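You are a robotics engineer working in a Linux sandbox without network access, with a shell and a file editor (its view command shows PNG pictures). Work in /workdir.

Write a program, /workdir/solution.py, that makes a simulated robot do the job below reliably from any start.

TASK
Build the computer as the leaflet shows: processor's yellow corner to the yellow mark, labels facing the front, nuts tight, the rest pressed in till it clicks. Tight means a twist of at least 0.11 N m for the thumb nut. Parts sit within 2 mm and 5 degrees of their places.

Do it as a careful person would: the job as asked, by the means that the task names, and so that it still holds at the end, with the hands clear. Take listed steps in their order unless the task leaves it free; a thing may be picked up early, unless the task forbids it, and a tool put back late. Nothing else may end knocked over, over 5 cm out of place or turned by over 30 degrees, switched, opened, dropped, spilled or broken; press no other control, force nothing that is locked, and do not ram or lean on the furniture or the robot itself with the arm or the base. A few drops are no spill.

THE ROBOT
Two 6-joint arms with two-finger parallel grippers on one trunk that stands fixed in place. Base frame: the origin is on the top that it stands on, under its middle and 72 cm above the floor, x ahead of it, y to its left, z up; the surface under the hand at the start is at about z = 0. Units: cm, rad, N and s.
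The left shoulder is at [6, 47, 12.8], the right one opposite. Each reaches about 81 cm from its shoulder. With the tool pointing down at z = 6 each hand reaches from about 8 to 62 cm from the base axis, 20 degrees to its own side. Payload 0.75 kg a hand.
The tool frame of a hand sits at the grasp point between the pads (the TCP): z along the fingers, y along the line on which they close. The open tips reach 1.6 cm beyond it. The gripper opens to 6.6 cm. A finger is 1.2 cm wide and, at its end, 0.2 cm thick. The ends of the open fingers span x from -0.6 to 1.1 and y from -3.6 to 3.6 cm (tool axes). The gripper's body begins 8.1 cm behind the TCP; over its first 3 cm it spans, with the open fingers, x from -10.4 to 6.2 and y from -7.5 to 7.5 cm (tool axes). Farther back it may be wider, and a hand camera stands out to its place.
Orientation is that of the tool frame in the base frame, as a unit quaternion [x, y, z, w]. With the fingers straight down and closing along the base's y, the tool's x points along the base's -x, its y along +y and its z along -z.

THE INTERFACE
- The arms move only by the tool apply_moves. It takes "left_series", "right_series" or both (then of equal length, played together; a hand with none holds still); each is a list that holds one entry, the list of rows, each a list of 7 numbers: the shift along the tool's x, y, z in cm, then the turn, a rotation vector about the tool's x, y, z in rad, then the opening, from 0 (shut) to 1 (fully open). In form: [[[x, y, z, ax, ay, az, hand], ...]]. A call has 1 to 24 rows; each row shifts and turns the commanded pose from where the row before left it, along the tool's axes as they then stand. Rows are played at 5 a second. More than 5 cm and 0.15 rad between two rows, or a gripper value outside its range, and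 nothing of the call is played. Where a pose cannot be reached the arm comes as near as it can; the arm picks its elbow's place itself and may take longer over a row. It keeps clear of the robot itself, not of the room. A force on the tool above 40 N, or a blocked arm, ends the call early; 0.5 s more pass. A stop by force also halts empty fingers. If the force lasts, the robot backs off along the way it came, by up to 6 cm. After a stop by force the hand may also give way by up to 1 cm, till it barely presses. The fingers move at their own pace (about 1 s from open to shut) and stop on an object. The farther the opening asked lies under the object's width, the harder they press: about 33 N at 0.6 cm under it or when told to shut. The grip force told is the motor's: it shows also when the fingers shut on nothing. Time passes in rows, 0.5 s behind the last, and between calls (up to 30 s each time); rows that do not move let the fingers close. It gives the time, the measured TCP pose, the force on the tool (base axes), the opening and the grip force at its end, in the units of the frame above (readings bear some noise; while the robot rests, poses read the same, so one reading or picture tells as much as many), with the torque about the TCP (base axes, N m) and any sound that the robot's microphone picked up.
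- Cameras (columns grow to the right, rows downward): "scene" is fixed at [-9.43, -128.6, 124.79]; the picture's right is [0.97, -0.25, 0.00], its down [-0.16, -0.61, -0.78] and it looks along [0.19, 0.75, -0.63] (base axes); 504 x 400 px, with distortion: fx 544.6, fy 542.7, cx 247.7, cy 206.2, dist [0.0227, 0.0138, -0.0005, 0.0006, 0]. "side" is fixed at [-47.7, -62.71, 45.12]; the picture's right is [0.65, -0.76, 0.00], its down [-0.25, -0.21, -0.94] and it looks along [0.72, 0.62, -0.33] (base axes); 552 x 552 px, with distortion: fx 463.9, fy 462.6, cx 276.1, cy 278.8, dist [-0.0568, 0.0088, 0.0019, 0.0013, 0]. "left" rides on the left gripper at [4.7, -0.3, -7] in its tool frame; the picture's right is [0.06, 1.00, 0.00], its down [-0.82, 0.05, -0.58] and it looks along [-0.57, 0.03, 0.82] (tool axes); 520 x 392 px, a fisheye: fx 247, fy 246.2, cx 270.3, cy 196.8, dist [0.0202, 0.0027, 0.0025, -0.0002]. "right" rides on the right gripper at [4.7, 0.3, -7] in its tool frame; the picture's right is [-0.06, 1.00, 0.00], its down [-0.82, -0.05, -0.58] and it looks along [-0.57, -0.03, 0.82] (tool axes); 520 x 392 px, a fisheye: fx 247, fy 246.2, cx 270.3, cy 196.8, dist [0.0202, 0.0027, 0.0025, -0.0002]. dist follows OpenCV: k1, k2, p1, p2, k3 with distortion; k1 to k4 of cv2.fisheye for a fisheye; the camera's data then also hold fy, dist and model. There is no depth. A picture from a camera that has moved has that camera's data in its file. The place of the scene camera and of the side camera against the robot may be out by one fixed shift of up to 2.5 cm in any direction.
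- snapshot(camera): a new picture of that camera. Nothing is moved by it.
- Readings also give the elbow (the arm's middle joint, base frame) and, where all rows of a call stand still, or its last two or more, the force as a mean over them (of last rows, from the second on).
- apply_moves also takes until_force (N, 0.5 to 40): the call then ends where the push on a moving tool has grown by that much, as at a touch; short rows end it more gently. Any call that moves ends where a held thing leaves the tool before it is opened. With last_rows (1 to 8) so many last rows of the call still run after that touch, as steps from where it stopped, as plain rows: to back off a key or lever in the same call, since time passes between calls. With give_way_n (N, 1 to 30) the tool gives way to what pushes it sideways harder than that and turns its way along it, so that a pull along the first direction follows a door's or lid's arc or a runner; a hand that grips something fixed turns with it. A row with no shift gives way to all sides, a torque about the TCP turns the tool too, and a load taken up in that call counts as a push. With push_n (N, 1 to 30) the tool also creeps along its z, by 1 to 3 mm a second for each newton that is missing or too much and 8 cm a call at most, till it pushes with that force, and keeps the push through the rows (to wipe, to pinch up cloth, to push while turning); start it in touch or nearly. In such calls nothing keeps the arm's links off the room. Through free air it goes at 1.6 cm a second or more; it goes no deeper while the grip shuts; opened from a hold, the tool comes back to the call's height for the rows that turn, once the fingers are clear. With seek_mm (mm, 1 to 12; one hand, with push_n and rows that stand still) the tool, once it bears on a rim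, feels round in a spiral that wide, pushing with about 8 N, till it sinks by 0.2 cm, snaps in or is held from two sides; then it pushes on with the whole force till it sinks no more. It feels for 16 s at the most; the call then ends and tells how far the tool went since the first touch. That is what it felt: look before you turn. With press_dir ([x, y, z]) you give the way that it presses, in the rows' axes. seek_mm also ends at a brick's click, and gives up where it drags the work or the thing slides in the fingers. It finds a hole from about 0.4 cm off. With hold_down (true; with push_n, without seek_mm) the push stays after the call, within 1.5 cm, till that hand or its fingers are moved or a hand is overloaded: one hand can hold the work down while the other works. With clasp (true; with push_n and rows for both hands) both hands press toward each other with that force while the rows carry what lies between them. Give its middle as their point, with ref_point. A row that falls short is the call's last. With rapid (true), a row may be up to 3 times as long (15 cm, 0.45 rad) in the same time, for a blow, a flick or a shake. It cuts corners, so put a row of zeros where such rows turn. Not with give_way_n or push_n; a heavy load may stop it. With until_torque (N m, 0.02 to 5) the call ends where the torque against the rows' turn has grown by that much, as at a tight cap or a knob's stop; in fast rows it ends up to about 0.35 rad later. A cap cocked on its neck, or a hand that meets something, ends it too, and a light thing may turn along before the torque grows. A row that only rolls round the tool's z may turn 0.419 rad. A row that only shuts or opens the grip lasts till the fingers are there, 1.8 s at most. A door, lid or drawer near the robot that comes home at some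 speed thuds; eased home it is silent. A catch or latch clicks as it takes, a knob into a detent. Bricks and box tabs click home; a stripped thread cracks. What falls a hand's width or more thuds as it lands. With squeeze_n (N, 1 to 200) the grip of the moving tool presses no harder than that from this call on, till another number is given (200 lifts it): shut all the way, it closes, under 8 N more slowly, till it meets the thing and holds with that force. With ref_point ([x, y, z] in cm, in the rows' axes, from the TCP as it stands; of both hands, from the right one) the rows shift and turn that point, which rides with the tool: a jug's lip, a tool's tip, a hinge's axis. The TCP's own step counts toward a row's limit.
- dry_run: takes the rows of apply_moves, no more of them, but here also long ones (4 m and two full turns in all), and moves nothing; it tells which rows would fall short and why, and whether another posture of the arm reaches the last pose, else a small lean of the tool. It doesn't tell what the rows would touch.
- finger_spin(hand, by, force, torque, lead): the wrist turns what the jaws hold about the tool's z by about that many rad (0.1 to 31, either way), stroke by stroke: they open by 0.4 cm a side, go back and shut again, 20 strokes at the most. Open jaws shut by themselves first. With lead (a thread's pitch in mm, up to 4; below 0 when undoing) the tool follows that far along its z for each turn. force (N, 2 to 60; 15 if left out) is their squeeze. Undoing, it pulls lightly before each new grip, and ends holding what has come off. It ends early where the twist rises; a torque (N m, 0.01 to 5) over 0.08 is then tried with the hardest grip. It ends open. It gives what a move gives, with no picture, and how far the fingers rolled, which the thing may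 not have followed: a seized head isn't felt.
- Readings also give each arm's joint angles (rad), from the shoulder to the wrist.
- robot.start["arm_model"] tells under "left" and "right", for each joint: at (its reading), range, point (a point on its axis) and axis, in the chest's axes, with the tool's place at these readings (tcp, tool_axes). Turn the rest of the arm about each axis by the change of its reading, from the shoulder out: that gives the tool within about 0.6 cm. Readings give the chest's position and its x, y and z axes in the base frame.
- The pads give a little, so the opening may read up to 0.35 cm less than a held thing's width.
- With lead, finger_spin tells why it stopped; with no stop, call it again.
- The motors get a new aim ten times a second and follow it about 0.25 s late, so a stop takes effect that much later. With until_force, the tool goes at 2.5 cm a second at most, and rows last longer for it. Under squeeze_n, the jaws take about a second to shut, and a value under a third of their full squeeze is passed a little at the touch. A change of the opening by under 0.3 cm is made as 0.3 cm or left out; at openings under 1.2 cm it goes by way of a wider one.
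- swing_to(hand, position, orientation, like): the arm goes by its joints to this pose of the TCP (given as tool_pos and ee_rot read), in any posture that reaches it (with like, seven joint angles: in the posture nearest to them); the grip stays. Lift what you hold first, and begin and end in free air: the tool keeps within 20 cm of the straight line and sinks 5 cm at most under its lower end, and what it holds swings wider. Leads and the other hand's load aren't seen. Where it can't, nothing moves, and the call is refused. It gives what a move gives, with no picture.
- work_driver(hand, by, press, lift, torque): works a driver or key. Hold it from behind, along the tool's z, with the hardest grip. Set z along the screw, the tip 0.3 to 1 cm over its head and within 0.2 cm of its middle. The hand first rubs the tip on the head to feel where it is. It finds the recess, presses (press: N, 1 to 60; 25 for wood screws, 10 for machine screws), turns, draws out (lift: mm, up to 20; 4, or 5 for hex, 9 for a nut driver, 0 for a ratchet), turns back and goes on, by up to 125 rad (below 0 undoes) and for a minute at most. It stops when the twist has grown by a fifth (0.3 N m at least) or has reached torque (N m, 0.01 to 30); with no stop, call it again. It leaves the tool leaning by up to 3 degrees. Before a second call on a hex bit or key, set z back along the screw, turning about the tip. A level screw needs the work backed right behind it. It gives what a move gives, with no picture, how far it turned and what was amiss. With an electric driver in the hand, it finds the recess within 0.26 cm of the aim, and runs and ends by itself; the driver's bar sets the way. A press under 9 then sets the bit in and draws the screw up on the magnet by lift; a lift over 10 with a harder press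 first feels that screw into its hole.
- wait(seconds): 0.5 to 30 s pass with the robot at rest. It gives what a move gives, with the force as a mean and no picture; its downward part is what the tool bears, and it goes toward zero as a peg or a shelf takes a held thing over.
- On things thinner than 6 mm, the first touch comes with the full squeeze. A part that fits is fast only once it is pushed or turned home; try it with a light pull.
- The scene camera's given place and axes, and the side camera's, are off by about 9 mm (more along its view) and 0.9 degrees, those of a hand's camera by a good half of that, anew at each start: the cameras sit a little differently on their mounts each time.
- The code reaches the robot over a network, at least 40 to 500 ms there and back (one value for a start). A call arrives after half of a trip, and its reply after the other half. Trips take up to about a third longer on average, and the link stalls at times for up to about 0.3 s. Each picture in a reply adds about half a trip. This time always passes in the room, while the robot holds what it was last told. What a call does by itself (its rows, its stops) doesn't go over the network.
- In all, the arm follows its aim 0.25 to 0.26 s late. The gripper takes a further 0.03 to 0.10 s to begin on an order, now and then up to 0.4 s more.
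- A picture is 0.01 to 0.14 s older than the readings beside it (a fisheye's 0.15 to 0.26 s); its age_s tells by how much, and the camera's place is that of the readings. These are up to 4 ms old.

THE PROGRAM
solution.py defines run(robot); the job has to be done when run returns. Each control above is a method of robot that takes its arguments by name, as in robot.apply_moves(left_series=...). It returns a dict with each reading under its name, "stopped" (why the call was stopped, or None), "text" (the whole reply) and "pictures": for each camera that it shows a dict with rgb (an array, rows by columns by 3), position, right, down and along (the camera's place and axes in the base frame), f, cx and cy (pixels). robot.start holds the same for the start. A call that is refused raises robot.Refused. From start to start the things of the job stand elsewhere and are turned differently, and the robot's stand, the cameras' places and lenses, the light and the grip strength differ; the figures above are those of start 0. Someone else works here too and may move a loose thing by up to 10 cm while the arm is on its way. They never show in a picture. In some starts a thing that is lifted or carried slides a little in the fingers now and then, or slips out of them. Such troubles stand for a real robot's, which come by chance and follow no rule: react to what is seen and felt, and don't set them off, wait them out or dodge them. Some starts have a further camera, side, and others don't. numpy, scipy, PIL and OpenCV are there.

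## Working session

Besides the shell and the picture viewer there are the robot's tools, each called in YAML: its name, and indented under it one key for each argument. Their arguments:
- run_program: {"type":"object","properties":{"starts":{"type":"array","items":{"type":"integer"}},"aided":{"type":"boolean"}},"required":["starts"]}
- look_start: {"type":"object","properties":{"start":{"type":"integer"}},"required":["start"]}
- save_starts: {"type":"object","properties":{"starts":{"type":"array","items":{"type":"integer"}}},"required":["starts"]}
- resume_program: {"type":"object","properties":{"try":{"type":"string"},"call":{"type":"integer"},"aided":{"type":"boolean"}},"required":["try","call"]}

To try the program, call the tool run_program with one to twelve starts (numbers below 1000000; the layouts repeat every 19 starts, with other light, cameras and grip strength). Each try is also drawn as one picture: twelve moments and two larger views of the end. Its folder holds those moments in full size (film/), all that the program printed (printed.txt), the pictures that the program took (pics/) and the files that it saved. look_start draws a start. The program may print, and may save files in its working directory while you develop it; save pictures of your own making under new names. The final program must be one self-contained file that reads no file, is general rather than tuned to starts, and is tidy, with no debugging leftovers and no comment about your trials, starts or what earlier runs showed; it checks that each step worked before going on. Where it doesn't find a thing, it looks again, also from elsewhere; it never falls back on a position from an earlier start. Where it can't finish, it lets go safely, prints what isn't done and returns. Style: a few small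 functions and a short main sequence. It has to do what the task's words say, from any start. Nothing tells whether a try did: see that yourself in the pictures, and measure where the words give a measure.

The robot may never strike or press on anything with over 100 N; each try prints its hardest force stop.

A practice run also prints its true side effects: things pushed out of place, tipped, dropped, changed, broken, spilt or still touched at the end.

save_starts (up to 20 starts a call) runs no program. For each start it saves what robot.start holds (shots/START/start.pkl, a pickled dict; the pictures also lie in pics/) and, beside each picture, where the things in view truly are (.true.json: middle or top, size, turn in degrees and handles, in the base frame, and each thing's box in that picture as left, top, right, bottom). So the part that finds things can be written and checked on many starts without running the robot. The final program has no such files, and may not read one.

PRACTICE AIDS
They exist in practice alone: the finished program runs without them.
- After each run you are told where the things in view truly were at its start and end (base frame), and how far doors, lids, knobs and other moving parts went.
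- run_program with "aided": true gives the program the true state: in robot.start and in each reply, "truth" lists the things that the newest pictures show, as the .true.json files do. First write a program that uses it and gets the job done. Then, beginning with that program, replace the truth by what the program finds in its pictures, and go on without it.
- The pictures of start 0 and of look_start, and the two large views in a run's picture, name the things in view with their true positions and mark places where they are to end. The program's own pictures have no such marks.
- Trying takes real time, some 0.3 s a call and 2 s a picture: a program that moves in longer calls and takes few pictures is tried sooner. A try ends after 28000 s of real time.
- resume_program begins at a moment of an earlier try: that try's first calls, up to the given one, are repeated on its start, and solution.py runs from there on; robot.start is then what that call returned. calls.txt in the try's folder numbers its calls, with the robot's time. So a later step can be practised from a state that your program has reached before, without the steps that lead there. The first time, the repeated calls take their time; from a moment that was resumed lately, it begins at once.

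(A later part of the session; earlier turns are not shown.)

```bash
cd /workdir; cat src/plan.py
```

```text
from finder import *


# ---------------------------------------------------------------- choosing grasps

GAPS = (0.8, 0.45, 0.2)


def held_at(part):
    return part.holder.tool @ part.holder.trim @ part.at


def strain(arm, q):
    """A cost for postures near the arm's limits."""
    read = q - arm.offset.value
    margin = np.minimum(read - JOINT_LOW, JOINT_HIGH - read)
    cost = ((1 - margin / (0.3, 0.15, 0.7, 0.5, 0.2, 0.3)).clip(0) ** 2).sum(-1) * 3 + 0.15 * read[..., 3] ** 2
    return np.where(arm.reaches(q), cost, np.inf)


def access(cell, arm, tools, widths, ground, lift, touch=0.3):
    """For tool poses at which fingers close or open: a cost, and how far (a side) they can be open.

    The hand must be able to rise by lift; touch is how much too low the tips may be for what is under them.
    """
    q = arm.ik(tools)
    cost = np.max([strain(arm, q), strain(arm, arm.ik(shift(z=lift) @ tools)), strain(arm, arm.ik(tools @ shift(z=-min(lift, 3))))], 0)
    cost, gap = cost + np.where(tools[:, 2, 2] < 0.1, 6 * (1 + tools[:, 2, 2]), np.inf), np.zeros(len(tools))
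    tried = np.flatnonzero(np.isfinite(cost))
    if len(tried):
        rooms = [np.minimum(*(cell.room(arm, at, ground, np.minimum(widths[tried] + 2 * g, FULL_WIDTH), [], loaded=False)
                              for at in (q[tried], arm.ik(tools[tried] @ shift(z=-1.6))))) for g in GAPS]
        rooms = np.minimum.accumulate(rooms[::-1])[::-1]
        costs = np.where(rooms > -0.3 - touch / 2, 6 * (0.3 - rooms).clip(0) + 50 * (-rooms - touch).clip(0), np.inf) + np.array([[0], [0.4], [1.5]])
        cost[tried], gap[tried] = cost[tried] + costs.min(0), np.take(GAPS, costs.argmin(0))
    return cost, gap


class Options:
    """How well an arm can use each grasp of a part at a pose, and under which of its like turns."""

    def __init__(self, cell, arm, part, at, lift, touch):
        tools, widths, _ = part.grasps
        poses = at @ part.kind.alike
        cost, gap = (a.reshape(len(poses), -1) for a in access(
            cell, arm, (poses[:, None] @ tools).reshape(-1, 4, 4), np.tile(widths, len(poses)), cell.ground([part]), lift, touch))
        gap = np.minimum(gap, 0.2) if part.kind.lands else gap
        self.at, self.cost, self.gap = poses[cost.argmin(0)], cost.min(0), gap[cost.argmin(0), np.arange(len(tools))]


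def companions(part, one):
    """A cost for each grasp as the second hand's, while a hand holds by the given one."""
    tools, widths, costs = part.grasps
    clear = (outside(hand_shapes(tools[one], widths[one] + 1.2), hand_points(tools, widths + 1.2)) - 0.6 * HAND_PADS).min(1)
    back = (outside(hand_shapes(np.eye(4), widths.max()), carry(inv(tools) @ tools[one], HAND.frame_points(3.2))) - 0.8).min(1)
    return np.where((clear > 0.15) & (back > 0), 2 * (1.2 - clear).clip(0) + tools[:, :3, 2] @ tools[one, :3, 2] + 1, np.inf)


def meeting(cell, part, giver, held, taken):
    """A pose of the part in which two hands can hold it by the given grasps; None if there is none."""
    taker, n = cell.other(giver), 3000
    poses = pose(Rotation.random(n, random_state=RANDOM).as_matrix(), RANDOM.uniform((14, -8, 13), (34, 8, 24), (n, 3))) @ shift(*-part.shape.middle)
    joints = {arm: np.array([arm.ik(poses @ grasp @ shift(z=back)) for back in (0, -5)]) for arm, grasp in ((giver, held), (taker, taken))}
    cost = sum(strain(arm, q).max(0) for arm, q in joints.items()) + 0.1 * poses[:, 2, 3]
    for i in np.argsort(cost)[:40]:
        if np.isfinite(cost[i]) and all(cell.room(arm, q[:, i], cell.ground([part]), 4.0, [], 2.0, False).min() > 1 for arm, q in joints.items()):
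            return poses[i]
    return None


def chains(cell, part, first, last):
    """Sequences of (arm, grasp number) from the first costs to the last ones, with their costs."""
    costs = part.kind.grasps[2]
    mates = functools.cache(lambda one: companions(part, one))
    cheapest = lambda cost: [i for i in np.argsort(cost)[:8] if np.isfinite(cost[i])]
    for arm in cell.arms:
        total = first[arm] + last[arm] + 2 * costs
        yield from ((total[i], [(arm, i)]) for i in cheapest(total))
    if min(np.min(first[arm] + last[arm] + 2 * costs) for arm in cell.arms) < 10 or part.shape.high.max() < 3:
        return
    for arm in cell.arms:
        other = cell.other(arm)
        for i in cheapest(first[arm] + costs):
            total = first[arm][i] + costs[i] + mates(i) + last[other] + 2 * costs + 6
            yield from ((total[j], [(arm, i), (other, j)]) for j in cheapest(total)[:2])
            for k in cheapest(last[arm] + 2 * costs)[:3]:
                total = first[arm][i] + costs[i] + mates(i) + 0.3 * costs + mates(k) + last[arm][k] + 2 * costs[k] + 11
                yield from ((total[j], [(arm, i), (other, j), (arm, k)]) for j in cheapest(total)[:1])


def bench(cell, part):
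    """A free spot on the table between the arms, as a pose of the part standing there."""
    spots = np.mgrid[9:46:1.0, -26:27:1.0, 0:1].reshape(3, -1).T
    radii = np.arange(0, 8.0, 0.5)
    taken = cell.ground([part]).height(spots[:, None, None] + radii[:, None, None] * ROUND[:, :3, 0]).max(-1) > 0.05
    free = (~np.logical_or.accumulate(taken, 1)).sum(1) * 0.5
    far = np.max([np.linalg.norm(spots - arm.root * (1, 1, 0), axis=1) for arm in cell.arms], 0)
    return shift(*spots[np.argmax(np.minimum(free, part.shape.high.max() + 4.5) - 0.25 * far)])


def on_bench(cell, part, turned):
    """The poses in which a part, turned as given, touches the bare table."""
    turned = pose(turned[..., :3, :3]).reshape(-1, 4, 4) @ shift(*-part.shape.middle)
    return bench(cell, part) @ pose(at=np.outer(-carry(turned, part.shape.corners)[..., 2].min(1), Z)) @ turned


def resting(cell, part):
    """A pose on the bare table to which the hand can take its part, as upright as may be."""
    arm, poses = part.holder, on_bench(cell, part, ROUND[:, None] @ np.r_[KEYED, DOWN @ SWIVELS[:36] @ part.at])
    costs = access(cell, arm, poses @ inv(part.at), np.full(len(poses), arm.width), cell.ground([part]), 4)[0] + 8 * np.arccos(poses[:, 2, 2].clip(-1, 1))
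    if not np.isfinite(costs.min()):
        raise Trouble(f"no place to put the {part.name} down")
    return poses[costs.argmin()]


class Plan:
    """The cheapest workable sequence of grasps that takes a part from one pose (None: from the hand) to another."""

    def __init__(self, cell, part, start, goal, rise):
        tools, self.cost, self.steepness = part.grasps[0], np.inf, 0
        picks = {arm: Options(cell, arm, part, start, 4, 0) for arm in cell.arms if start is not None}
        places = {arm: Options(cell, arm, part, goal, rise, 0.3) for arm in cell.arms}
        first = {arm: picks[arm].cost + part.dislikes() if picks else np.where((np.arange(len(tools)) == part.grasp) & (arm is part.holder), 0, np.inf) for arm in cell.arms}
        for cost, chain in sorted(chains(cell, part, first, {arm: places[arm].cost for arm in cell.arms}), key=lambda c: c[0])[:25]:
            if all(meeting(cell, part, giver, tools[i], tools[j]) is not None for (giver, i), (_, j) in itertools.pairwise(chain)):
                (taker, _), (placer, last) = chain[0], chain[-1]
                self.cost, self.chain, self.pick, self.goal, self.gap = cost, chain, picks.get(taker), places[placer].at[last], places[placer].gap[last]
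                self.steepness = -(self.goal @ tools[last])[2, 2]
                return


def next_leg(cell, part):
    """A plan that takes a part to its seat, or first to the table where that makes it much easier.

    A beeper that has fallen over is let go there tipped so far that it comes to rest a quarter turn nearer to upright.
    """
    seat, start = cell.board.at @ part.seat, None if part.holder else part.at
    best = direct = Plan(cell, part, start, seat, part.kind.entry + 2)
    cost = direct.cost - 1.0 + 20 * (part.shape is NUT and direct.steepness < 0.9)
    if cost > 3 and part.kind.stands:
        stops = [(stop, stop) for stop in on_bench(cell, part, ROUND[:24 // len(part.kind.alike):6])]
        lean = np.degrees(np.arccos(np.clip((held_at(part) if part.holder else part.at)[2, 2], -1, 1))) - 65
        if part.shape is BEEPER and lean > 0:
            stops = [(tipped, stops[0][0]) for tipped in on_bench(cell, part, ROUND[::4] @ turn(1, lean))]
        for release, stop in stops:
            first = Plan(cell, part, start, release, 3)
            total = first.cost + (Plan(cell, part, stop, seat, part.kind.entry + 2).cost if first.cost < cost else 0)
            if total < cost:
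                best, cost = first, total
    if not np.isfinite(best.cost):
        raise Trouble(f"no way to hold the {part.name}")
    return best, best is direct
```

```bash
cd /workdir; cat src/work.py
```

```text
from plan import *

import builtins; mark = lambda cell, tag: builtins.MARK(cell, tag)  # dbg


# ---------------------------------------------------------------- taking, passing and carrying parts

PAD, STROKE, NUT_GRIP, LEAN = TIP - 0.4 * Z, 2.85, 3.15, 3


def reach(arm, goal, step=2.5, exact=0.05):
    """Moves the tool straight to a pose, allowing for the error seen in the last pictures; it may touch down a little short of it."""
    goal, bias, heights = goal @ inv(arm.trim), arm.bias, []
    slack = np.clip(30 * arm.scatter(arm.joints)[2] - 0.12, 0, 0.2)
    for attempt in range(7):
        played = arm.line(goal, step)
        (far, angle), within = apart(arm.tool, goal), exact + 0.008 * attempt
        heights.append((arm.tool - goal)[2, 3] - slack)
        if played and far < 2 * within + slack / 2 and angle < 15 * within and np.hypot(*(arm.tool - goal)[:2, 3]) < within:
            return
        if not played or (attempt and min(heights) > 0.08 and sum(heights) > 0.5 and heights[-1] > heights[-2] - 0.1):
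            note('    blocked', np.array(heights), (arm.tool - goal)[:3, 3], arm.reply['stopped'])  # dbg
            arm.bias = bias * played
            arm.relax()
            if played and heights[-1] < 0.38:
                return
            raise Trouble(f"the {arm.side} hand was held up")


def hold(arm, part, at, loose):
    part.put(at, loose, 0.04, loose, 0.015, loose / 3, 0.015, holder=arm, pivot=PAD)
    arm.load, part.proofs = part, []


def close_on(arm, part, number, grasp):
    """Shuts the fingers on a part, which centres it between them; tells whether they hold it."""
    width, at = part.kind.grasps[1][number], held_at(part) if part.holder else part.at
    arm.grip(0)
    if not width - 0.5 < arm.width < width + 0.25:
        note('    width', arm.width)  # dbg
        arm.grip(arm.width + 1.2)
        return False
    hold(arm, part, from_twist(to_twist(inv(arm.tool @ arm.trim) @ at @ grasp) * (1, 0, 1, 0, 1, 0)) @ inv(grasp), 0.15)
    part.grasp = number
    return True


def withdraw(arm):
    """Backs the open fingers off along their length, or upward where that is not possible."""
    tool = arm.tool @ arm.trim
    for goal in (tool @ shift(z=-3.5), shift(z=3.5) @ tool, tool @ shift(z=-2)):
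        if np.all(np.isfinite(arm.straight(goal))):
            return reach(arm, goal, 1.2, 1)


def let_go(arm, gap):
    """Opens the fingers by a gap a side and backs off; the part is taken to stay where it is."""
    part, at = arm.load, held_at(arm.load)
    arm.grip(arm.width + 0.15 + 2 * gap)
    arm.load = None
    part.put(at, 0.2, 0.05)
    withdraw(arm)


def ease_out(arm):
    """Draws a part up out of its slot, rocking it a little so that it does not wedge."""
    tips = arm.tool @ shift(*TIP)
    poses = [shift(z=0.16 * row) @ tips @ turn(0, (2, 0, -2, 0)[row % 4]) @ shift(*-TIP) for row in range(14)]
    arm.follow(arm.ik(np.repeat(poses, 2, 0)))


def pick(cell, arm, part, shots, number, options):
    """Takes a lying part by the numbered grasp and lifts it."""
    grasp, opening = part.kind.grasps[0][number], part.kind.grasps[1][number] + 2 * options.gap[number]
    aim, middle = options.at[number] @ grasp, carry(part.at, part.shape.middle)
    part.tried.append(number)
    cell.clear_away(cell.other(arm))
    arm.grip(opening)
    cell.go(arm, arm.ik(aim @ shift(z=-3)))
    cell.widen(arm)
    part.put(options.at[number], 0.3, 0.05)
    if refine(cell, shots + cell.shoot(arm), part)[1] < 0.45 or np.linalg.norm(carry(part.at, part.shape.middle) - middle) > 0.6:
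        raise Trouble(f"the {part.name} is not where it was")
    part.put(min(part.at @ part.kind.alike, key=lambda at: apart(at @ grasp, aim)[1]), 0.3, 0.05)
    arm.grip(opening)
    reach(arm, part.at @ grasp @ shift(z=-1.2), 1.2, 0.12)
    reach(arm, part.at @ grasp, 1.5, 0.07)
    racked = part.mat and part.at[2, 2] > 0.8 and part in riders(cell, part.mat, part.mat.at)
    if part.kind.lands:
        arm.line(shift(z=-0.1) @ arm.tool, push=-3 * Z)
    if not close_on(arm, part, number, grasp):
        withdraw(arm)
        raise Trouble(f"the {part.name} was missed")
    taken = arm.tool @ arm.trim
    if racked:
        ease_out(arm)
    reach(arm, shift(z=4) @ taken, 1.0, 1)
    if racked and not in_place(cell, cell.shoot(arm), part.mat)[0]:
        arm.line(taken @ inv(arm.trim), 0.5, 0 * Z)
        let_go(arm, options.gap[number])
        raise Trouble(f"the {part.name} stuck in its holder")
    part.tried.pop()
    measure_held(cell, part, [arm], keep=True)


def search_hand(cell, shots, part):
    """Tries where a part may have slid to between the pads."""
    evidence, tool = [Evidence(shot, staged(shot, known(cell, [part]))) for shot in shots], part.holder.tool @ part.holder.trim
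    slides = [tool @ shift(*PAD + RANDOM.normal(size=3) * (0.5, 0, 0.5)) @ turn(1, RANDOM.normal() * 12) @ shift(*-PAD) @ part.at for _ in range(300)]
    off = to_twist(shift(*-PAD) @ inv(tool) @ match(evidence, part.shape, np.array(slides), 0.2, 0.04)[0] @ inv(part.at) @ shift(*PAD))
    return shift(*PAD) @ from_twist(off * (1, 0, 1, 0, 1, 0)) @ shift(*-PAD) @ part.at


def measure_held(cell, part, arms, keep=False):
    """Measures how a part sits in the hand, also by the pictures kept of it unless it has slid since; gives the new ones."""
    arm, shots = part.holder, cell.shoot(*arms)
    if arm.width < part.kind.grasps[1][part.grasp] - 0.5:
        raise Trouble(f"the {part.name} has slipped out")

    def test(reaches):
        return hits([outline for outline in measure(cell, part.proofs + shots, part, reaches) if outline.shot in shots], part)

    found, at = test((7, 4, 3, 2)), part.at
    for search in (False, True):
        if found.mean() < 0.6:
            steady = dict(vars(part))
            hold(arm, part, search_hand(cell, shots, part) if search else at, 0.4)
            slid = test((12, 7, 4, 3, 2))
            slid.sum() >= 1.25 * found.sum() + 12 and note('    slid?', search, found.sum(), len(found), slid.sum(), len(slid), to_twist(inv(at) @ part.at))  # dbg
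            if slid.sum() < 1.25 * found.sum() + 12:
                vars(part).update(steady)
                slid = test((3, 2))
            found = slid
    part.proofs += shots * keep
    (keep or found.mean() < .6) and note('    held', found.sum(), len(found), carry(inv(part.at), TIP), to_twist(inv(part.at) @ inv(part.kind.grasps[0][part.grasp]))[3:] * 57)  # dbg
    if found.mean() < 0.25 and len(found) > 60:
        raise Trouble(f"the {part.name} is not seen in the hand")
    return shots


def watch(cell, part, shunned=()):
    """Takes the free hand to where its camera tells most of a held part."""
    arm, watcher, foot = part.holder, cell.other(part.holder), held_at(part)[None, :3, 3]
    choices = np.concatenate([cell.viewpoints(watcher, foot, near, near + 8, cell.figure(arm) + list(shunned), 30, 15) for near in (13, 21, 29)])
    cell.go(watcher, telling(cell, watcher, part, choices, insight(cell, arm, None, part)))
    cell.widen(watcher)


def inspect(cell, part):
    """Measures a held part afresh, over the bare table."""
    arm = part.holder
    cell.clear_away(cell.other(arm))
    cell.go(arm, arm.ik(shift(z=4) @ resting(cell, part) @ inv(part.at)))
    watch(cell, part)
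    hold(arm, part, part.at, 0.3)
    measure_held(cell, part, cell.arms, keep=True)
    cell.clear_away(cell.other(arm))


def hand_over(cell, part, number):
    """Passes the held part to the other hand, which takes it by the numbered grasp."""
    giver, taker = part.holder, cell.other(part.holder)
    grasp, width = (column[number] for column in part.kind.grasps[:2])
    at = meeting(cell, part, giver, inv(part.at), grasp)
    if at is None:
        raise Trouble(f"no place to pass the {part.name} on")
    cell.clear_away(taker)
    cell.go(giver, giver.ik(at @ inv(part.at)))
    taker.grip(width + 2.4)
    cell.go(taker, taker.ik(held_at(part) @ grasp @ shift(z=-5)))
    for back, gap, exact in ((2.2, 1.2, 0.15), (0, 0.7, 0.1)):
        measure_held(cell, part, cell.arms)
        taker.grip(width + 2 * gap)
        reach(taker, held_at(part) @ grasp @ shift(z=-back), 1.2, exact)
    if not close_on(taker, part, number, grasp):
        withdraw(taker)
        raise Trouble(f"the {part.name} was missed in passing it on")
    giver.load = None
    giver.grip(giver.width + 1.4)
    withdraw(giver)
    measure_held(cell, part, cell.arms, keep=True)


def set_down(cell, part, at, gap):
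    """Stands the held part on the table."""
    arm, tool = part.holder, at @ inv(part.at)
    cell.go(arm, arm.ik(shift(z=2.5) @ tool))
    reach(arm, shift(z=0.7) @ tool, 1.2, 0.2)
    arm.line(tool, 0.4, -2 * Z)
    let_go(arm, gap)
    part.grasp = part.grasp if at[2, 2] > 0.96 else None


# ---------------------------------------------------------------- fitting parts

def check_hold(part, planned):
    """Makes sure that a part sits in the hand about as by the planned grasp."""
    slide, angle = apart(planned @ shift(*TIP), inv(part.at) @ shift(*TIP))
    if slide > 0.8 or angle > 11:
        raise Trouble(f"the {part.name} has slid in the fingers")


def line_up(cell, part, seat, planned):
    """Brings a held part right over its seat (in the board's frame), watched by both cameras."""
    arm, over = part.holder, lambda height: shift(z=part.kind.entry + height) @ cell.board.at @ seat @ inv(part.at)
    cell.go(arm, arm.ik(over(1.6)))
    watch(cell, part, cell.figure(arm, arm.ik(over(-part.kind.entry))))
    for attempt in range(6):
        shots = measure_held(cell, part, cell.arms)
        if not attempt and find_again(cell, shots, cell.board):
            raise Trouble("the board has been moved")
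        check_hold(part, planned)
        off = to_twist(inv(over(0.35) @ part.at) @ held_at(part))
        if attempt and np.hypot(*off[:2]) < 0.05 + 0.01 * attempt and np.linalg.norm(off[3:]) < 0.015 + 0.002 * attempt:
            break
        reach(arm, over(0.35), 1.0)
    note('  lined', attempt, off[:3], np.degrees(off[3:]).round(1))  # dbg


def press_in(arm, home, most):
    """Presses straight down toward a tool pose, harder and harder, until there is a click or the fingers slip past it."""
    force = 0
    while force <= most and not arm.clicked and (height := (arm.tool - home)[2, 3]) > -0.25:
        played = arm.line(shift(z=height - 0.15) @ home, push=-force * Z)
        note(f"  {force}N {(arm.tool - home)[:3, 3]}", 'CLICK' * arm.clicked, arm.reply['stopped'] or '', end='')  # dbg
        force += 4 * (height - (arm.tool - home)[2, 3] < 0.1) if played else 99
    note('')  # dbg
    arm.relax()


def insert(cell, part, seat):
    """Lowers a lined-up part into its socket and pushes it as far as the hold allows."""
    arm, goal = part.holder, cell.board.at @ seat
    arm.clicked, home = False, goal @ inv(arm.trim @ part.at)
    arm.line(shift(z=max(part.kind.entry - 0.4, 0)) @ home, 0.5, 0 * Z)
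    note('    entered', (held_at(part) - goal)[:3, 3], end='')  # dbg
    press_in(arm, home, part.kind.push)
    if not arm.clicked and part.kind.entry > 0.5 and part.kind.push > 12:
        measure_held(cell, part, cell.arms)
        note('    after', to_twist(inv(goal) @ held_at(part)) * (1, 1, 1, 57, 57, 57))  # dbg
    if not arm.clicked and part.kind.entry > 0.5 and (held_at(part) - goal)[2, 3] > part.kind.entry - 0.17:
        reach(arm, shift(z=1.5) @ arm.tool @ arm.trim, 1.0, 1)
        raise Trouble(f"the {part.name} did not go in")


def deliver(cell, part, shots):
    """Takes a part to its seat and fastens it, or takes it one leg nearer; tells whether it is fast."""
    plan, final = next_leg(cell, part)
    note(part.name, ''.join(arm.side[0] for arm, _ in plan.chain), round(plan.cost, 1), 'tilt', round(np.degrees(np.arccos(min(plan.steepness, 1)))), '' if final else 'relay')  # dbg
    planned = part.grasps[0][plan.chain[-1][1]]
    if not part.holder:
        pick(cell, plan.chain[0][0], part, shots, plan.chain[0][1], plan.pick)
    for _, number in plan.chain[1:]:
        hand_over(cell, part, number)
    check_hold(part, planned)
    if not final:
        set_down(cell, part, plan.goal, plan.gap)
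        return False
    seat = inv(cell.board.at) @ plan.goal
    line_up(cell, part, seat, planned)
    mark(cell, 'over')  # dbg
    arm, part.presses = part.holder, 0
    insert(cell, part, seat)
    let_go(arm, plan.gap)
    mark(cell, 'let')  # dbg
    return (arm.clicked and part.kind.presser is not None) or fasten(cell, part)


def hover(cell, part, tools, width, rise):
    """Takes the better placed hand, open, to just above the best of some tool poses (part's frame); gives the arm and that pose."""
    poses = (seating(cell, part) @ part.kind.alike)[:, None] @ tools
    poses = shift(z=np.clip(offset(cell, part)[1], 0, part.kind.entry)) @ poses[poses[..., 2, 2] < -0.85]
    costs = [access(cell, arm, cell.board.at @ poses, np.full(len(poses), width), cell.ground([part]), rise)[0] + 10 * poses[:, 2, 2] for arm in cell.arms]
    side, number = np.unravel_index(np.argmin(costs), np.shape(costs))
    if not np.isfinite(costs[side][number]):
        raise Trouble(f"no way to get at the {part.name}")
    arm = cell.arms[side]
    cell.clear_away(cell.other(arm))
    cell.go(arm, arm.ik(shift(z=rise) @ cell.board.at @ poses[number]))
    cell.widen(arm)
    measure(cell, cell.shoot(arm), None, (8, 5, 3, 2))
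    return arm, cell.board.at @ poses[number]


def press_home(cell, part):
    """Presses a part that lies in its socket with two fingertips; tells whether it clicked."""
    spot, axis, spread = part.kind.presser
    arm, aim = hover(cell, part, pose(np.roll(np.eye(3), axis - 1, 0), spot + 0.4 * Z) @ SWIVELS @ shift(*-TIP), spread, 2.8)
    arm.grip(spread)
    reach(arm, aim, 1.0, 0.1)
    arm.clicked = False
    arm.line(shift(z=-0.4) @ arm.tool, 0.5, 0 * Z)
    press_in(arm, shift(z=part.seat[2, 3] + spot[2] - carry(aim, TIP)[2]) @ aim @ inv(arm.trim), 32)
    withdraw(arm)
    return arm.clicked


def take_nut(arm, aim, squeeze):
    """Winds the open hand back and grips the head of a nut anew."""
    arm.grip(2.7)
    arm.roll(-STROKE)
    for attempt in range(4):
        off = (arm.tool - aim)[:3, 3]
        if attempt or np.hypot(*off[:2]) > 0.16 or abs(off[2]) > 0.35:
            reach(arm, aim, 1.0, 0.09)
        arm.grip(0, squeeze_n=squeeze)
        if 1.55 < arm.width < 2.0 and abs((arm.tool - aim)[2, 3]) < 0.5:
            return
        arm.grip(2.7)
    raise Trouble("the thumb nut was missed")


def twist_tight(arm):
    """Turns a seated nut on slowly, till the fingers slip on it; gives the twist (N m) that it took, less the wrist's friction."""
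    twists = []
    for _ in range(9):
        arm.roll(arm.aim[5] + 0.08, 0.03, 2)
        twists.append(arm.twist() - 0.035)
    note('    twists', np.array(twists), arm.width)  # dbg
    return np.sort(twists)[-3:].mean()


def tighten(cell, part):
    """Takes a nut that stands on its stud from straight above and turns it, stroke by stroke; tells whether it is tight."""
    leans = np.concatenate([turn(1, lean)[None] for lean in (0, LEAN)])
    arm, aim = hover(cell, part, shift(z=NUT_GRIP) @ leans @ DOWN @ shift(z=-TIP[2]), 1.77, 1.9)
    aim, travel, arm.trim = aim @ inv(arm.trim), aim[2, 3] - part.seat[2, 3] - NUT_GRIP - TIP[2], np.eye(4)
    aim = aim @ turn(2, np.degrees(arm.offset.value[5] - STROKE - arm.ik(aim)[5]))
    arm.grip(2.7)
    arm.roll(-STROKE)
    reach(arm, shift(z=1.4) @ aim, 1.0, 0.14)
    note('    lean', np.degrees(np.arccos(-aim[2, 2])).round(1), 'j3', arm.ik(aim)[2].round(2))  # dbg
    seated, firm = False, 0
    try:
        for stroke in range(18):
            head = shift(z=-min(0.06 * stroke, travel)) @ aim
            if seated:
                take_nut(arm, head @ shift(x=-0.28), 200)
                twist = twist_tight(arm)
                seated, firm = twist > 0.06, firm + (twist > 0.125)
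                if firm == 2:
                    break
            else:
                take_nut(arm, head @ shift(x=-0.1), 22)
                arm.line(shift(z=-0.06) @ arm.tool, push=-2 * Z)
                seated = not arm.roll(STROKE, until_torque=0.08)
                arm.relax()
                note(f"    {stroke} {arm.read[5]:.1f} {arm.tool[2, 3] - head[2, 3]:.2f}", end='')  # dbg
        return seated
    finally:
        arm.grip(2.7, squeeze_n=200)
        withdraw(arm)


def fasten(cell, part):
    """Presses or screws home a part that lies loose at its seat; tells whether that was done."""
    part.presses += 1
    return tighten(cell, part) if part.shape is NUT else part.kind.presser and press_home(cell, part)


def seating(cell, part):
    """The seat of a part in the board's frame, turned as the part lies."""
    return min(part.seat @ part.kind.alike, key=lambda seat: apart(cell.board.at @ seat, part.at)[1])


def offset(cell, part):
    """How a lying part is off its seat: sideways and upward (cm) and in angle (degrees)."""
    off = inv(cell.board.at @ seating(cell, part)) @ part.at
    return np.hypot(*off[:2, 3]), off[2, 3], np.degrees(np.arccos(min(off[2, 2], 1))) if part.kind.alike is ROUND else apart(off, np.eye(4))[1]


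def advance(cell, part):
    """Takes the next step with a part, by where it is; tells whether it is built in."""
    if part.holder:
        inspect(cell, part)
        return deliver(cell, part, None)
    if part.shape is NUT and 0 < part.presses < 3:
        return fasten(cell, part)
    shots = pinpoint(cell, part)
    if part.shape is BEEPER and not part.presses:
        tell_ends(cell, part, shots)
    aside, up, angle = offset(cell, part)
    if aside < 3: note('  seen', np.array([aside, up, angle]))  # dbg
    if part.kind.play:
        return np.all(np.less((aside, up, angle), part.kind.play)) or deliver(cell, part, shots)
    if part.presses > 1 and part.kind.presser and np.all(np.less((aside, up, angle), (0.2, 0.15, 5))):
        return True
    jammed = part.presses > 1 and up > 0.2 and part.shape is not NUT
    return fasten(cell, part) if aside < 0.35 and up < part.kind.entry + 0.2 and angle < 10 and not jammed else deliver(cell, part, shots)


def recover(cell):
    """Notes what has been lost from the hands, and backs them off from what they are close to."""
    for arm in cell.arms:
        part = arm.load
        if part and (arm.lost or arm.width < part.kind.grasps[1][part.grasp] - 0.5):
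            part.put(shift(*held_at(part)[:2, 3]), 1)
            arm.load = None
        arm.lost = False
        if cell.room(arm, arm.joints[None], cell.ground()) < 1:
            with contextlib.suppress(Trouble):
                reach(arm, shift(z=2) @ arm.tool @ arm.trim, 1.0, 1) if arm.load else withdraw(arm)


def install(cell, part):
    """Builds one part in; from then on it counts as a piece of the board."""
    for attempt in range(14):
        try:
            if part.holder and attempt % 4 == 3 and part.kind.stands:
                set_down(cell, part, resting(cell, part), 0.5)
            if advance(cell, part):
                at = seating(cell, part)
                cell.board.shape, part.base = Shape(*cell.board.shape.solids, *[solid.moved(at) for solid in part.shape.solids]), None
                return
        except Trouble as trouble:
            print(f"{part.name}: trying again, as {trouble}")
            note(f"!! {trouble}", [arm.reply['stopped'] for arm in cell.arms]); mark(cell, 'trouble')  # dbg
            recover(cell)
    raise Trouble(f"the {part.name} could not be built in")


def retire(cell):
    """Empties both hands and takes them out of the way."""
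    for arm in cell.arms:
        with contextlib.suppress(Trouble):
            if arm.load:
                set_down(cell, arm.load, resting(cell, arm.load), 0.5)
            cell.clear_away(arm)
            cell.widen(arm)


# ---------------------------------------------------------------- the job

def run(robot):
    cell = Cell(robot)
    missing = list(cell.parts)
    try:
        survey(cell)
        while missing:
            install(cell, missing[0])
            missing.pop(0)
        print("All parts are built in.")
    except (Trouble, robot.Refused) as trouble:
        print(f"Stopping, as {trouble}. Not built in: {', '.join(part.name for part in missing)}.")
    retire(cell)
```

```bash
cd /workdir; cat src/finder.py src/parts.py
```

```text
from survey import *


# ---------------------------------------------------------------- finding the leaflet, the holders and the parts

SHEET = Shape(LEAFLET.solids[0])


def level(at):
    return shift(*at[:2, 3]) @ turn(2, heading(at))


def adopt(evidence, body):
    for view in evidence:
        view.add([(body.shape, body.at)])


def find_leaflet(cell, evidence):
    x, y, yaw = np.mgrid[15:27:1.5, -20:21:1.5, -0.2:0.21:0.1].reshape(3, -1)
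    views = [(view, 40) for view in evidence]
    at = climb(views, SHEET, cell.board.at @ pose(rot(2, yaw), np.c_[x, y, 0 * x]), 0.7, (0.005, 0.005, 0.03))
    cell.leaflet.put(level(at), 2, 2, 0.05, 0.002, 0.002, 0.05)
    fit([view.shot for view in evidence], known(cell), [cell.leaflet], [cell.leaflet.error], (12, 8, 4), lambda body: 10)
    adopt(evidence, cell.leaflet)


def find_holder(cell, evidence, holder):
    """Finds a holder by its mat, and its turn by the parts that it should offer."""
    full = Shape(*holder.shape.solids, *[s.moved(part.home) for part in cell.parts if part.mat is holder for s in part.shape.solids])
    found = []
    for point in seeds(evidence, holder.shape, cell.ground([cell.haze]), 2):
        views = seeing(evidence, point, 5)
        x, y, yaw = np.mgrid[-6:6.1:1.5, -6:6.1:1.5, 0:6.28:0.17].reshape(3, -1)
        at = climb(views, full, pose(rot(2, yaw), np.c_[x, y, 0 * x] + point * (1, 1, 0)), 0.7, (0.005, 0.005, 0.06))
        total, area = support(views, full, at[None])
        found.append((total[0] / (area[0] + 50), level(at)))
    quality, at = max(found, key=lambda f: f[0], default=(0, None))
    if quality < 1:
        raise Trouble("a parts holder was not found")
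    holder.put(at, 1, 1, 0.02, 0.001, 0.001, 0.1)
    fit([view.shot for view in evidence], known(cell), [holder], [holder.error], (10, 6, 4), lambda body: 8)
    adopt(evidence, holder)


def judge(cell, evidence, part, at, score):
    """Fits a part's edges from a guessed pose; gives how convincing that is (above 0 if at all), and the pose."""
    middle = carry(at, part.shape.middle)
    part.put(at, 0.5, 0.1, pivot=middle)
    views = seeing(evidence, middle, 5)
    found = hits(fit([view.shot for view, _ in views], known(cell), [part], [part.error], (7, 4, 3)))
    at, part.base = part.at, None
    return (found.sum() - 0.55 * len(found) - 4) * np.sqrt(score) if score > 0 else -1, at


def find_near(cell, evidence, part, at):
    poses = jiggled(part.shape, np.tile(at, (30, 1, 1)), 0.3, 0.05)
    return judge(cell, evidence, part, *match(evidence, part.shape, poses, 0.25, 0.05))


def find_anywhere(cell, evidence, part, points=None):
    """Tries the likeliest places, with the part flat on one of its sides and also leaning."""
    ground, size = cell.ground([cell.haze, part]), np.linalg.norm(part.shape.high - part.shape.low)
    lies = np.concatenate([CUBE, KEYED.repeat(12, 0)])
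    found = [match(evidence, part.shape, scattered(part.shape, point, ground, lies), size / 10, (tilt, tilt, 0.3), ground)
             for point in points or seeds(evidence, part.shape, ground, 4 if size > 4 else 9) for tilt in (0, 0.2)]
    return max((judge(cell, evidence, part, *f) for f in found if f[1] > 0), key=lambda f: f[0], default=(-1, None))


def find_parts(cell, evidence, parts):
    """Looks for the parts on their holders and then anywhere, large ones first; gives those not found."""
    parts = sorted(parts, key=lambda part: -np.prod(part.shape.high - part.shape.low))
    for at_home in (True, False):
        for part in parts:
            if part.base is None and (part.mat or not at_home):
                merit, at = find_near(cell, evidence, part, part.mat.at @ part.home) if at_home else find_anywhere(cell, evidence, part)
                if merit > 0:
                    part.put(at, 0.3, 0.05)
                    adopt(evidence, part)
    return [part for part in parts if part.base is None]


def survey(cell):
    """Calibrates both arms and finds everything on the table."""
    cell.haze.put(np.eye(4), 1)
    furnish(cell, shift(29, 1))
    near, wide = [], []
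    for arm in cell.arms[::-1]:
        board_shots(cell, arm, near)
        wide += table_shots(cell, arm, half_table(arm), 7)
    return study(cell, near, wide)


def study(cell, near, wide):
    evidence = [Evidence(shot, staged(shot, known(cell))) for shot in wide]
    find_leaflet(cell, evidence)
    for holder in (cell.tray, cell.rack):
        find_holder(cell, evidence, holder)
    calibrate(cell, near + wide, [cell.board, cell.tray, cell.rack])
    cell.haze.base = None
    return find_parts(cell, [Evidence(shot, staged(shot, known(cell))) for shot in wide], cell.parts)


# ---------------------------------------------------------------- measuring a part from close by

def insight(cell, arm, q, part):
    """What a picture from q (None: from here) would tell of a part's pose, as an information matrix."""
    shot = Shot(arm.side, {one.side: Stance(one, q if one is arm else None) for one in cell.arms})
    slopes = Outline(shot, part, staged(shot, known(cell)), 3).slopes(carry(part.place(shot)[0], part.shape.middle))
    slopes[:, 3:] /= np.linalg.norm(part.shape.high - part.shape.low) / 2
    return slopes.T @ slopes / 400


def telling(cell, arm, part, choices, have):
    """That one of the poses from which a picture adds most to what is known of a part's pose."""
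    gains = np.array([insight(cell, arm, q, part) for q in choices]).reshape(-1, 6, 6)
    merits = np.linalg.slogdet(np.eye(6) + have + gains)[1] + RANDOM.normal(size=len(gains)) * 0.15
    return cell.reachable(arm, choices, merits - 0.25 * np.abs(choices - arm.joints).max(1))


def close_shots(cell, part):
    """Two pictures of a lying part from different sides, taken by the nearer arm."""
    middle, near = carry(part.at, part.shape.middle), 12 + 0.5 * (part.shape.high - part.shape.low).max()
    arm = min(cell.arms, key=lambda arm: np.linalg.norm(arm.root - middle))
    cell.free_hand(arm)
    choices = cell.viewpoints(arm, middle[None], near, near + 8, [], 50, 35)
    first = cell.look_from(arm, telling(cell, arm, part, choices, 0))
    return [first, cell.look_from(arm, telling(cell, arm, part, choices, 3 * insight(cell, arm, None, part)))]


def upright(part, at):
    """A round part that nearly stands is taken to stand."""
    middle = part.shape.middle
    stands = part.kind.alike is ROUND and at[2, 2] > 0.96
    return (shift(*carry(at, middle) - middle), 0.015) if stands else (at, 0.08)


def riders(cell, carrier, at):
    """The loose parts that lie on the board or a holder, when that is at a pose."""
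    return [part for part in cell.parts if part.base is not None and not part.holder
            and np.all(np.abs(carry(inv(at) @ part.at, part.shape.middle)[:2]) < carrier.shape.high[:2])]


def take_along(cell, carrier, before, but=None):
    for part in riders(cell, carrier, before):
        if part is not but:
            part.put(carrier.at @ inv(before) @ part.at, 0.3, 0.05)


def measure(cell, shots, part, reaches):
    """Fits a part (if any) to close shots, and the board or holder next to it, which may have slid; gives the outlines."""
    spot = part.place(shots[-1])[0] if part else cell.board.at
    near = {body: body.at for body in (cell.board, cell.tray, cell.rack) if np.linalg.norm((spot - body.at)[:2, 3]) < 19}
    for body, at in near.items():
        body.put(at, 0.2, 0.2, 1e-3, 1e-4, 1e-4, 0.01)
    marks, fingers = [body for body in (part, *near) if body], cell.fingers.get(part and part.holder, [])
    outlines = fit(shots, known(cell), marks + fingers, [body.error for body in marks] + stance_errors(shots),
                   reaches, lambda body: 2.5 if body is part else 5)
    for body, at in near.items():
        take_along(cell, body, at, part)
    for arm in cell.arms:
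        arm.trim = from_twist(shots[-1].stances[arm.side].error.value)
    cell.last = shots, outlines  # dbg
    return outlines


def refine(cell, shots, part):
    """Fits a lying part to close shots; gives the share of its edges that they show there, all of them and the last."""
    at, loose = upright(part, part.at)
    part.put(at, 0.3, 0.3, 0.2, loose, loose, 0.08, pivot=carry(at, part.shape.middle))
    outlines = measure(cell, shots, part, (8, 5, 3, 2))
    found = hits([outline for outline in outlines if outline.shot is shots[-1]], part)
    note('    refined', [f"{hits([o], part).sum()}/{len(hits([o], part))}" for o in outlines if o.body is part])  # dbg
    return hits(outlines, part).mean(), found.mean() if len(found) > 12 else hits(outlines, part).mean() - 0.1


def in_place(cell, shots, carrier):
    """Whether the board or a holder is where it was, as far as the shots show, and how many of its edge points are."""
    found = hits(fit(shots, known(cell), [carrier], stance_errors(shots), (6, 3), lambda body: 6))
    note('    carrier', carrier.name, len(found), found.mean().round(2))  # dbg
    return len(found) < 80 or found.mean() > 0.4, found.sum()


def find_again(cell, shots, carrier):
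    """Finds the board or a holder anew if the shots show that it has left its place; tells whether it has."""
    stays, count = in_place(cell, shots, carrier)
    if stays:
        return False
    before, load = carrier.at, riders(cell, carrier, carrier.at)
    full = Shape(*carrier.shape.solids, *[solid.moved(inv(before) @ part.at) for part in load for solid in part.shape.solids])
    views = seeing([Evidence(shot, staged(shot, known(cell, load + [carrier]))) for shot in shots], before[:3, 3] + 3 * Z, 5)
    x, y, yaw = np.mgrid[-10.5:11:1.5, -10.5:11:1.5, -0.45:0.5:0.15].reshape(3, -1)
    carrier.put(level(climb(views, full, before @ pose(rot(2, yaw), np.c_[x, y, 0 * x]), 0.7, (0.005, 0.005, 0.06))), 1, 1, 1e-3, 1e-4, 1e-4, 0.1)
    again = hits(fit(shots, known(cell, load), [carrier], [carrier.error], (10, 6, 4, 3), lambda body: 8))
    note('    moved', to_twist(inv(before) @ carrier.at), again.mean().round(2))  # dbg
    if again.sum() < max(count, 0.5 * len(again), 60):
        carrier.put(before, 1)
    take_along(cell, carrier, before)
    return apart(before, carrier.at)[0] > 0.5


def search_again(cell, part):
    """Looks for a part around its last place, and then all over the table."""
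    last, part.base = None if part.base is None else part.at[:3, 3], None
    for attempt in range(3):
        shots = []
        for arm in cell.arms:
            region = half_table(arm)
            if last is not None and attempt == 0:
                region = region[np.linalg.norm((region - last)[:, :2], axis=1) < 14]
            if len(region) > 6:
                cell.free_hand(arm)
                shots += table_shots(cell, arm, region, 3 + len(region) // 50, 21, 29)
        for carrier in (cell.board, cell.tray, cell.rack) if shots else ():
            find_again(cell, shots, carrier)
        if shots and not find_parts(cell, [Evidence(shot, staged(shot, known(cell))) for shot in shots], [part]):
            return
    raise Trouble(f"the {part.name} was not found")


def dot_contrast(shot, at):
    """How much lighter than its rim the middle of the beeper's top is in a shot, if the beeper is at this pose."""
    points = np.r_[ROUND[::3, :3, 0] * 0.08, ROUND[::2, :3, 0] * 0.36] + BEEPER.high * Z
    tones = tone(cv2.remap(shot.rgb, shot.lens.project(carry(inv(shot.camera()[0]) @ at, points[None])), None, cv2.INTER_LINEAR))[0, :, 0]
    return tones[:8].max() - np.median(tones[8:])


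def tell_ends(cell, part, shots):
    """Tells the beeper's top from its foot by the light dot on it, looking at each end that can be seen."""
    flips, arm = (np.eye(4), shift(z=BEEPER.high[2]) @ DOWN), shots[0].stances[shots[0].side].arm
    contrasts = []
    for flip in flips:
        facing = lambda cameras: unit(carry(inv(part.at @ flip), cameras[..., :3, 3]))[..., 2]
        if (part.at @ flip)[2, 2] > -0.5 and all(facing(shot.camera()[0]) < 0.6 for shot in shots):
            choices = cell.viewpoints(arm, part.at[None, :3, 3], 12, 17, None, 400)
            shots = shots + [cell.look_from(arm, cell.reachable(arm, choices, facing(arm.fk(choices) @ arm.mount)))]
            refine(cell, shots, part)
        contrasts.append(max([dot_contrast(shot, part.at @ flip) for shot in shots if facing(shot.camera()[0]) > 0.45], default=0.15))
    note('    dot', np.array(contrasts), part.at[:3, 2])  # dbg
    part.put(part.at @ flips[np.argmax(contrasts)], 0.3, 0.05)


def pinpoint(cell, part):
    """Measures where a part lies, searching for it if it is not where it was; gives the shots."""
    for _ in range(3):
        if part.base is not None:
            shots, at = close_shots(cell, part), part.at
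            if part.grasp is not None and refine(cell, shots, part)[0] > 0.55:
                return shots
            evidence = [Evidence(shot, staged(shot, known(cell, [part]))) for shot in shots]
            middle = carry(at, part.shape.middle)
            tries = [find_near(cell, evidence, part, at), find_anywhere(cell, evidence, part, [middle])]
            if part.kind.alike is ROUND:
                merit, standing = find_near(cell, evidence, part, shift(*middle - part.shape.middle))
                tries.append((1.25 * merit, standing))
            merit, best = max(tries, key=lambda found: found[0])
            part.put(best if merit > 0 else at, 0.3, 0.05)
            note('    merits', [round(t[0]) for t in tries])  # dbg
            if merit > 0 and refine(cell, shots, part)[1] > 0.45:
                return shots
        search_again(cell, part)
    raise Trouble(f"the {part.name} could not be made out")
from space import *


# ---------------------------------------------------------------- the parts and the ways to hold them

ROUND = pose(rot(2, np.radians(np.arange(0, 360, 15))))
SQUARE, TWOFOLD, KEYED = ROUND[::6], ROUND[::12], ROUND[:1]
SWIVELS = np.concatenate([pose(rot(1, np.radians(np.arange(0, 360, 10)))) @ flip for flip in TWOFOLD])


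class Kind:
    """A sort of part.

    alike: the turns under which it is the same. entry: how far above its seat it meets its socket.
    presser: the point and the spread (along x or y) of two fingertips that press it home.
    grips: the point between the pads, the closing axis, the width, how far the tips pass that point, and a cost.
    """

    def __init__(self, name, shape, alike, entry, presser, *grips, push=28, lands=False, play=None):
        self.name, self.shape, self.alike, self.entry, self.presser, self.grips = name, shape, alike, entry, presser, grips
        self.push, self.lands, self.play, size = push, lands, play, shape.high - shape.low
        self.stands = size[:2].min() > 0.4 * size[2]

    def grasps(self):
        """Tool poses in the part's frame, with their widths and costs."""
        out, points = [], np.r_[self.shape.frame_points(0.5), self.shape.skin[0]]
        for spot, axis, width, depth, cost in self.grips:
            tools = pose(np.roll(np.eye(3), axis - 1, 0), spot) @ SWIVELS @ shift(*(depth * Z - TIP))
            free = outside(hand_shapes(np.eye(4), width + 0.2), carry(inv(tools), points)).min(1) > 0
            free &= (tools[:, 2, 2] < -0.93) | (self.shape.high[2] > 0.5)
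            out += [(tool, width, cost) for tool in tools[free]]
        return [np.array(column) for column in zip(*out)]


KINDS = {kind.name: kind for kind in (
    Kind("beeper", BEEPER, ROUND, 0.45, ((0, 0, 1.2), 0, 0), ((0, 0, 0.85), 0, 1.2, 0.3, 0), push=12),
    Kind("coin cell", COIN, ROUND, 0.3, ((0, 0, 0.31), 0, 0.8), ((0, 0, 0.15), 0, 2.0, 0.2, 0), push=-1),
    Kind("processor", PROCESSOR, KEYED, 0.2, None, *[((0, 0, 0.26), axis, 2.92, 0.04, 0) for axis in (0, 1)], push=4, lands=True, play=(0.16, 0.12, 3)),
    Kind("heat sink", SINK, TWOFOLD, 1.1, None, ((0, 0, 2.6), 0, 5.62, 0.7, 0), push=4, play=(0.22, 0.3, 4.5)),
    Kind("thumb nut", NUT, ROUND, 0.87, None, ((0, 0, 3.3), 0, 1.77, 0.5, 0), ((0, 0, 3.3), 0, 1.77, 0.2, 0.7), push=8),
    Kind("fan", FAN, SQUARE, 0.4, ((0, 0, 1.5), 0, 0.6), ((0, 0, 0.95), 0, 4.96, 0.4, 0)),
    Kind("memory stick", MEMORY, KEYED, 1.4, ((0, 0, 3.42), 1, 5),
         *[((0, y, 2.9), 0, 0.57, 0.55, abs(y)) for y in (0, -4, 4)], *[((0, y, 1.7), 2, 3.42, 0.2, 3) for y in (-2, 2)]),
    Kind("network card", NETWORK, KEYED, 0.8, ((0.65, 0, 5.58), 0, 2.5),
         *[((x, 0, z), 1, 0.16, 0.8, cost) for x, z, cost in ((0.3, 4.7, 0), (-1, 4.7, 1.5), (-2.6, 4.7, 3), (-2.6, 3.2, 3), (-2.6, 1.7, 3))],
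         *[((x, 0, 2.82), 2, 5.58, 0.4, 2) for x in (1.5, -0.2)], ((-2.3, 0, 3.18), 2, 4.86, 0.3, 3),
         *[((3.5, 0.95, z), 0, 0.09, 0.5, 2) for z in (3.5, 5.4)]),
    Kind("graphics card", GRAPHICS, KEYED, 0.8, ((1.2, 0, 6.42), 0, 5),
         *[((x, 0.71, 5.2), 1, 1.58, 1.0, abs(x - 0.6)) for x in (0.6, -4.5)], ((-0.5, 0.8, 3.78), 2, 4.8, 0.3, 3)),
    Kind("drive", DRIVE, KEYED, 2.25, ((0, 0, 10), 1, 4), *[((0, y, z), 0, 0.7, 1.1, abs(y)) for y, z in ((0, 8.7), (-2.3, 5), (2.3, 5))]))}


class Part(Body):
    """A part, its seat on the board, and where a holder offers it."""

    def __init__(self, name, seat, mat=None, home=None):
        super().__init__(name, KINDS[name].shape)
        self.kind, self.seat, self.mat, self.home = KINDS[name], shift(*seat), mat, home
        self.grasp, self.proofs, self.tried, self.presses = None, [], [], 0

    @property
    def grasps(self):
        """The ways to hold it, with the one in use as it truly is."""
        tools, widths, costs = self.kind.grasps
        used = (np.arange(len(tools)) == self.grasp) & (self.holder is not None)
        return np.where(used[:, None, None], inv(self.at), tools), widths, costs

    def dislikes(self):
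        """A cost for each grasp that is like one by which the part was to be taken before."""
        tools = self.kind.grasps[0]
        return sum(1.5 * np.exp(-((tools - tools[number]) ** 2).sum((1, 2))) for number in self.tried)


def kit(tray, rack):
    """All parts in the leaflet's order."""
    return [Part("beeper", (-8.0, 9.73, PCB)),
            Part("coin cell", (-6.59, 12.74, PCB + 0.1), tray, shift(-7.6, 1.7, 1.3)),
            Part("processor", (1.8, 0.7, PCB + 0.35), tray, shift(-7.5, 6.5, 1.3) @ turn(2, 80)),
            Part("heat sink", (1.8, 0.7, PCB + 0.72)),
            *[Part("thumb nut", (*STUDS[i], PCB + 1.33), tray, shift(-1.5, y, 0.6)) for i, y in ((0, -2), (3, 1.5), (1, 5), (2, 8.5))],
            Part("fan", (1.8, 0.7, PCB + 3.74)),
            *[Part("memory stick", (x, 1.11, PCB + 0.12), rack, shift(0, y, 0.6) @ turn(2, 90)) for x, y in ((-5.6, -7.25), (-7.8, -2.75))],
            Part("network card", (5.78, 13.74, PCB + 0.33), rack, shift(0, 1.75, 0.6)),
            Part("graphics card", (2.0, 9.84, PCB + 0.33), rack, shift(0, 6.7, 0.6)),
            *[Part("drive", (x, -11.0, PCB - 0.46), tray, shift(home, -6, 0.6)) for x, home in ((4, 7.1), (-4, 2.5))]]
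```

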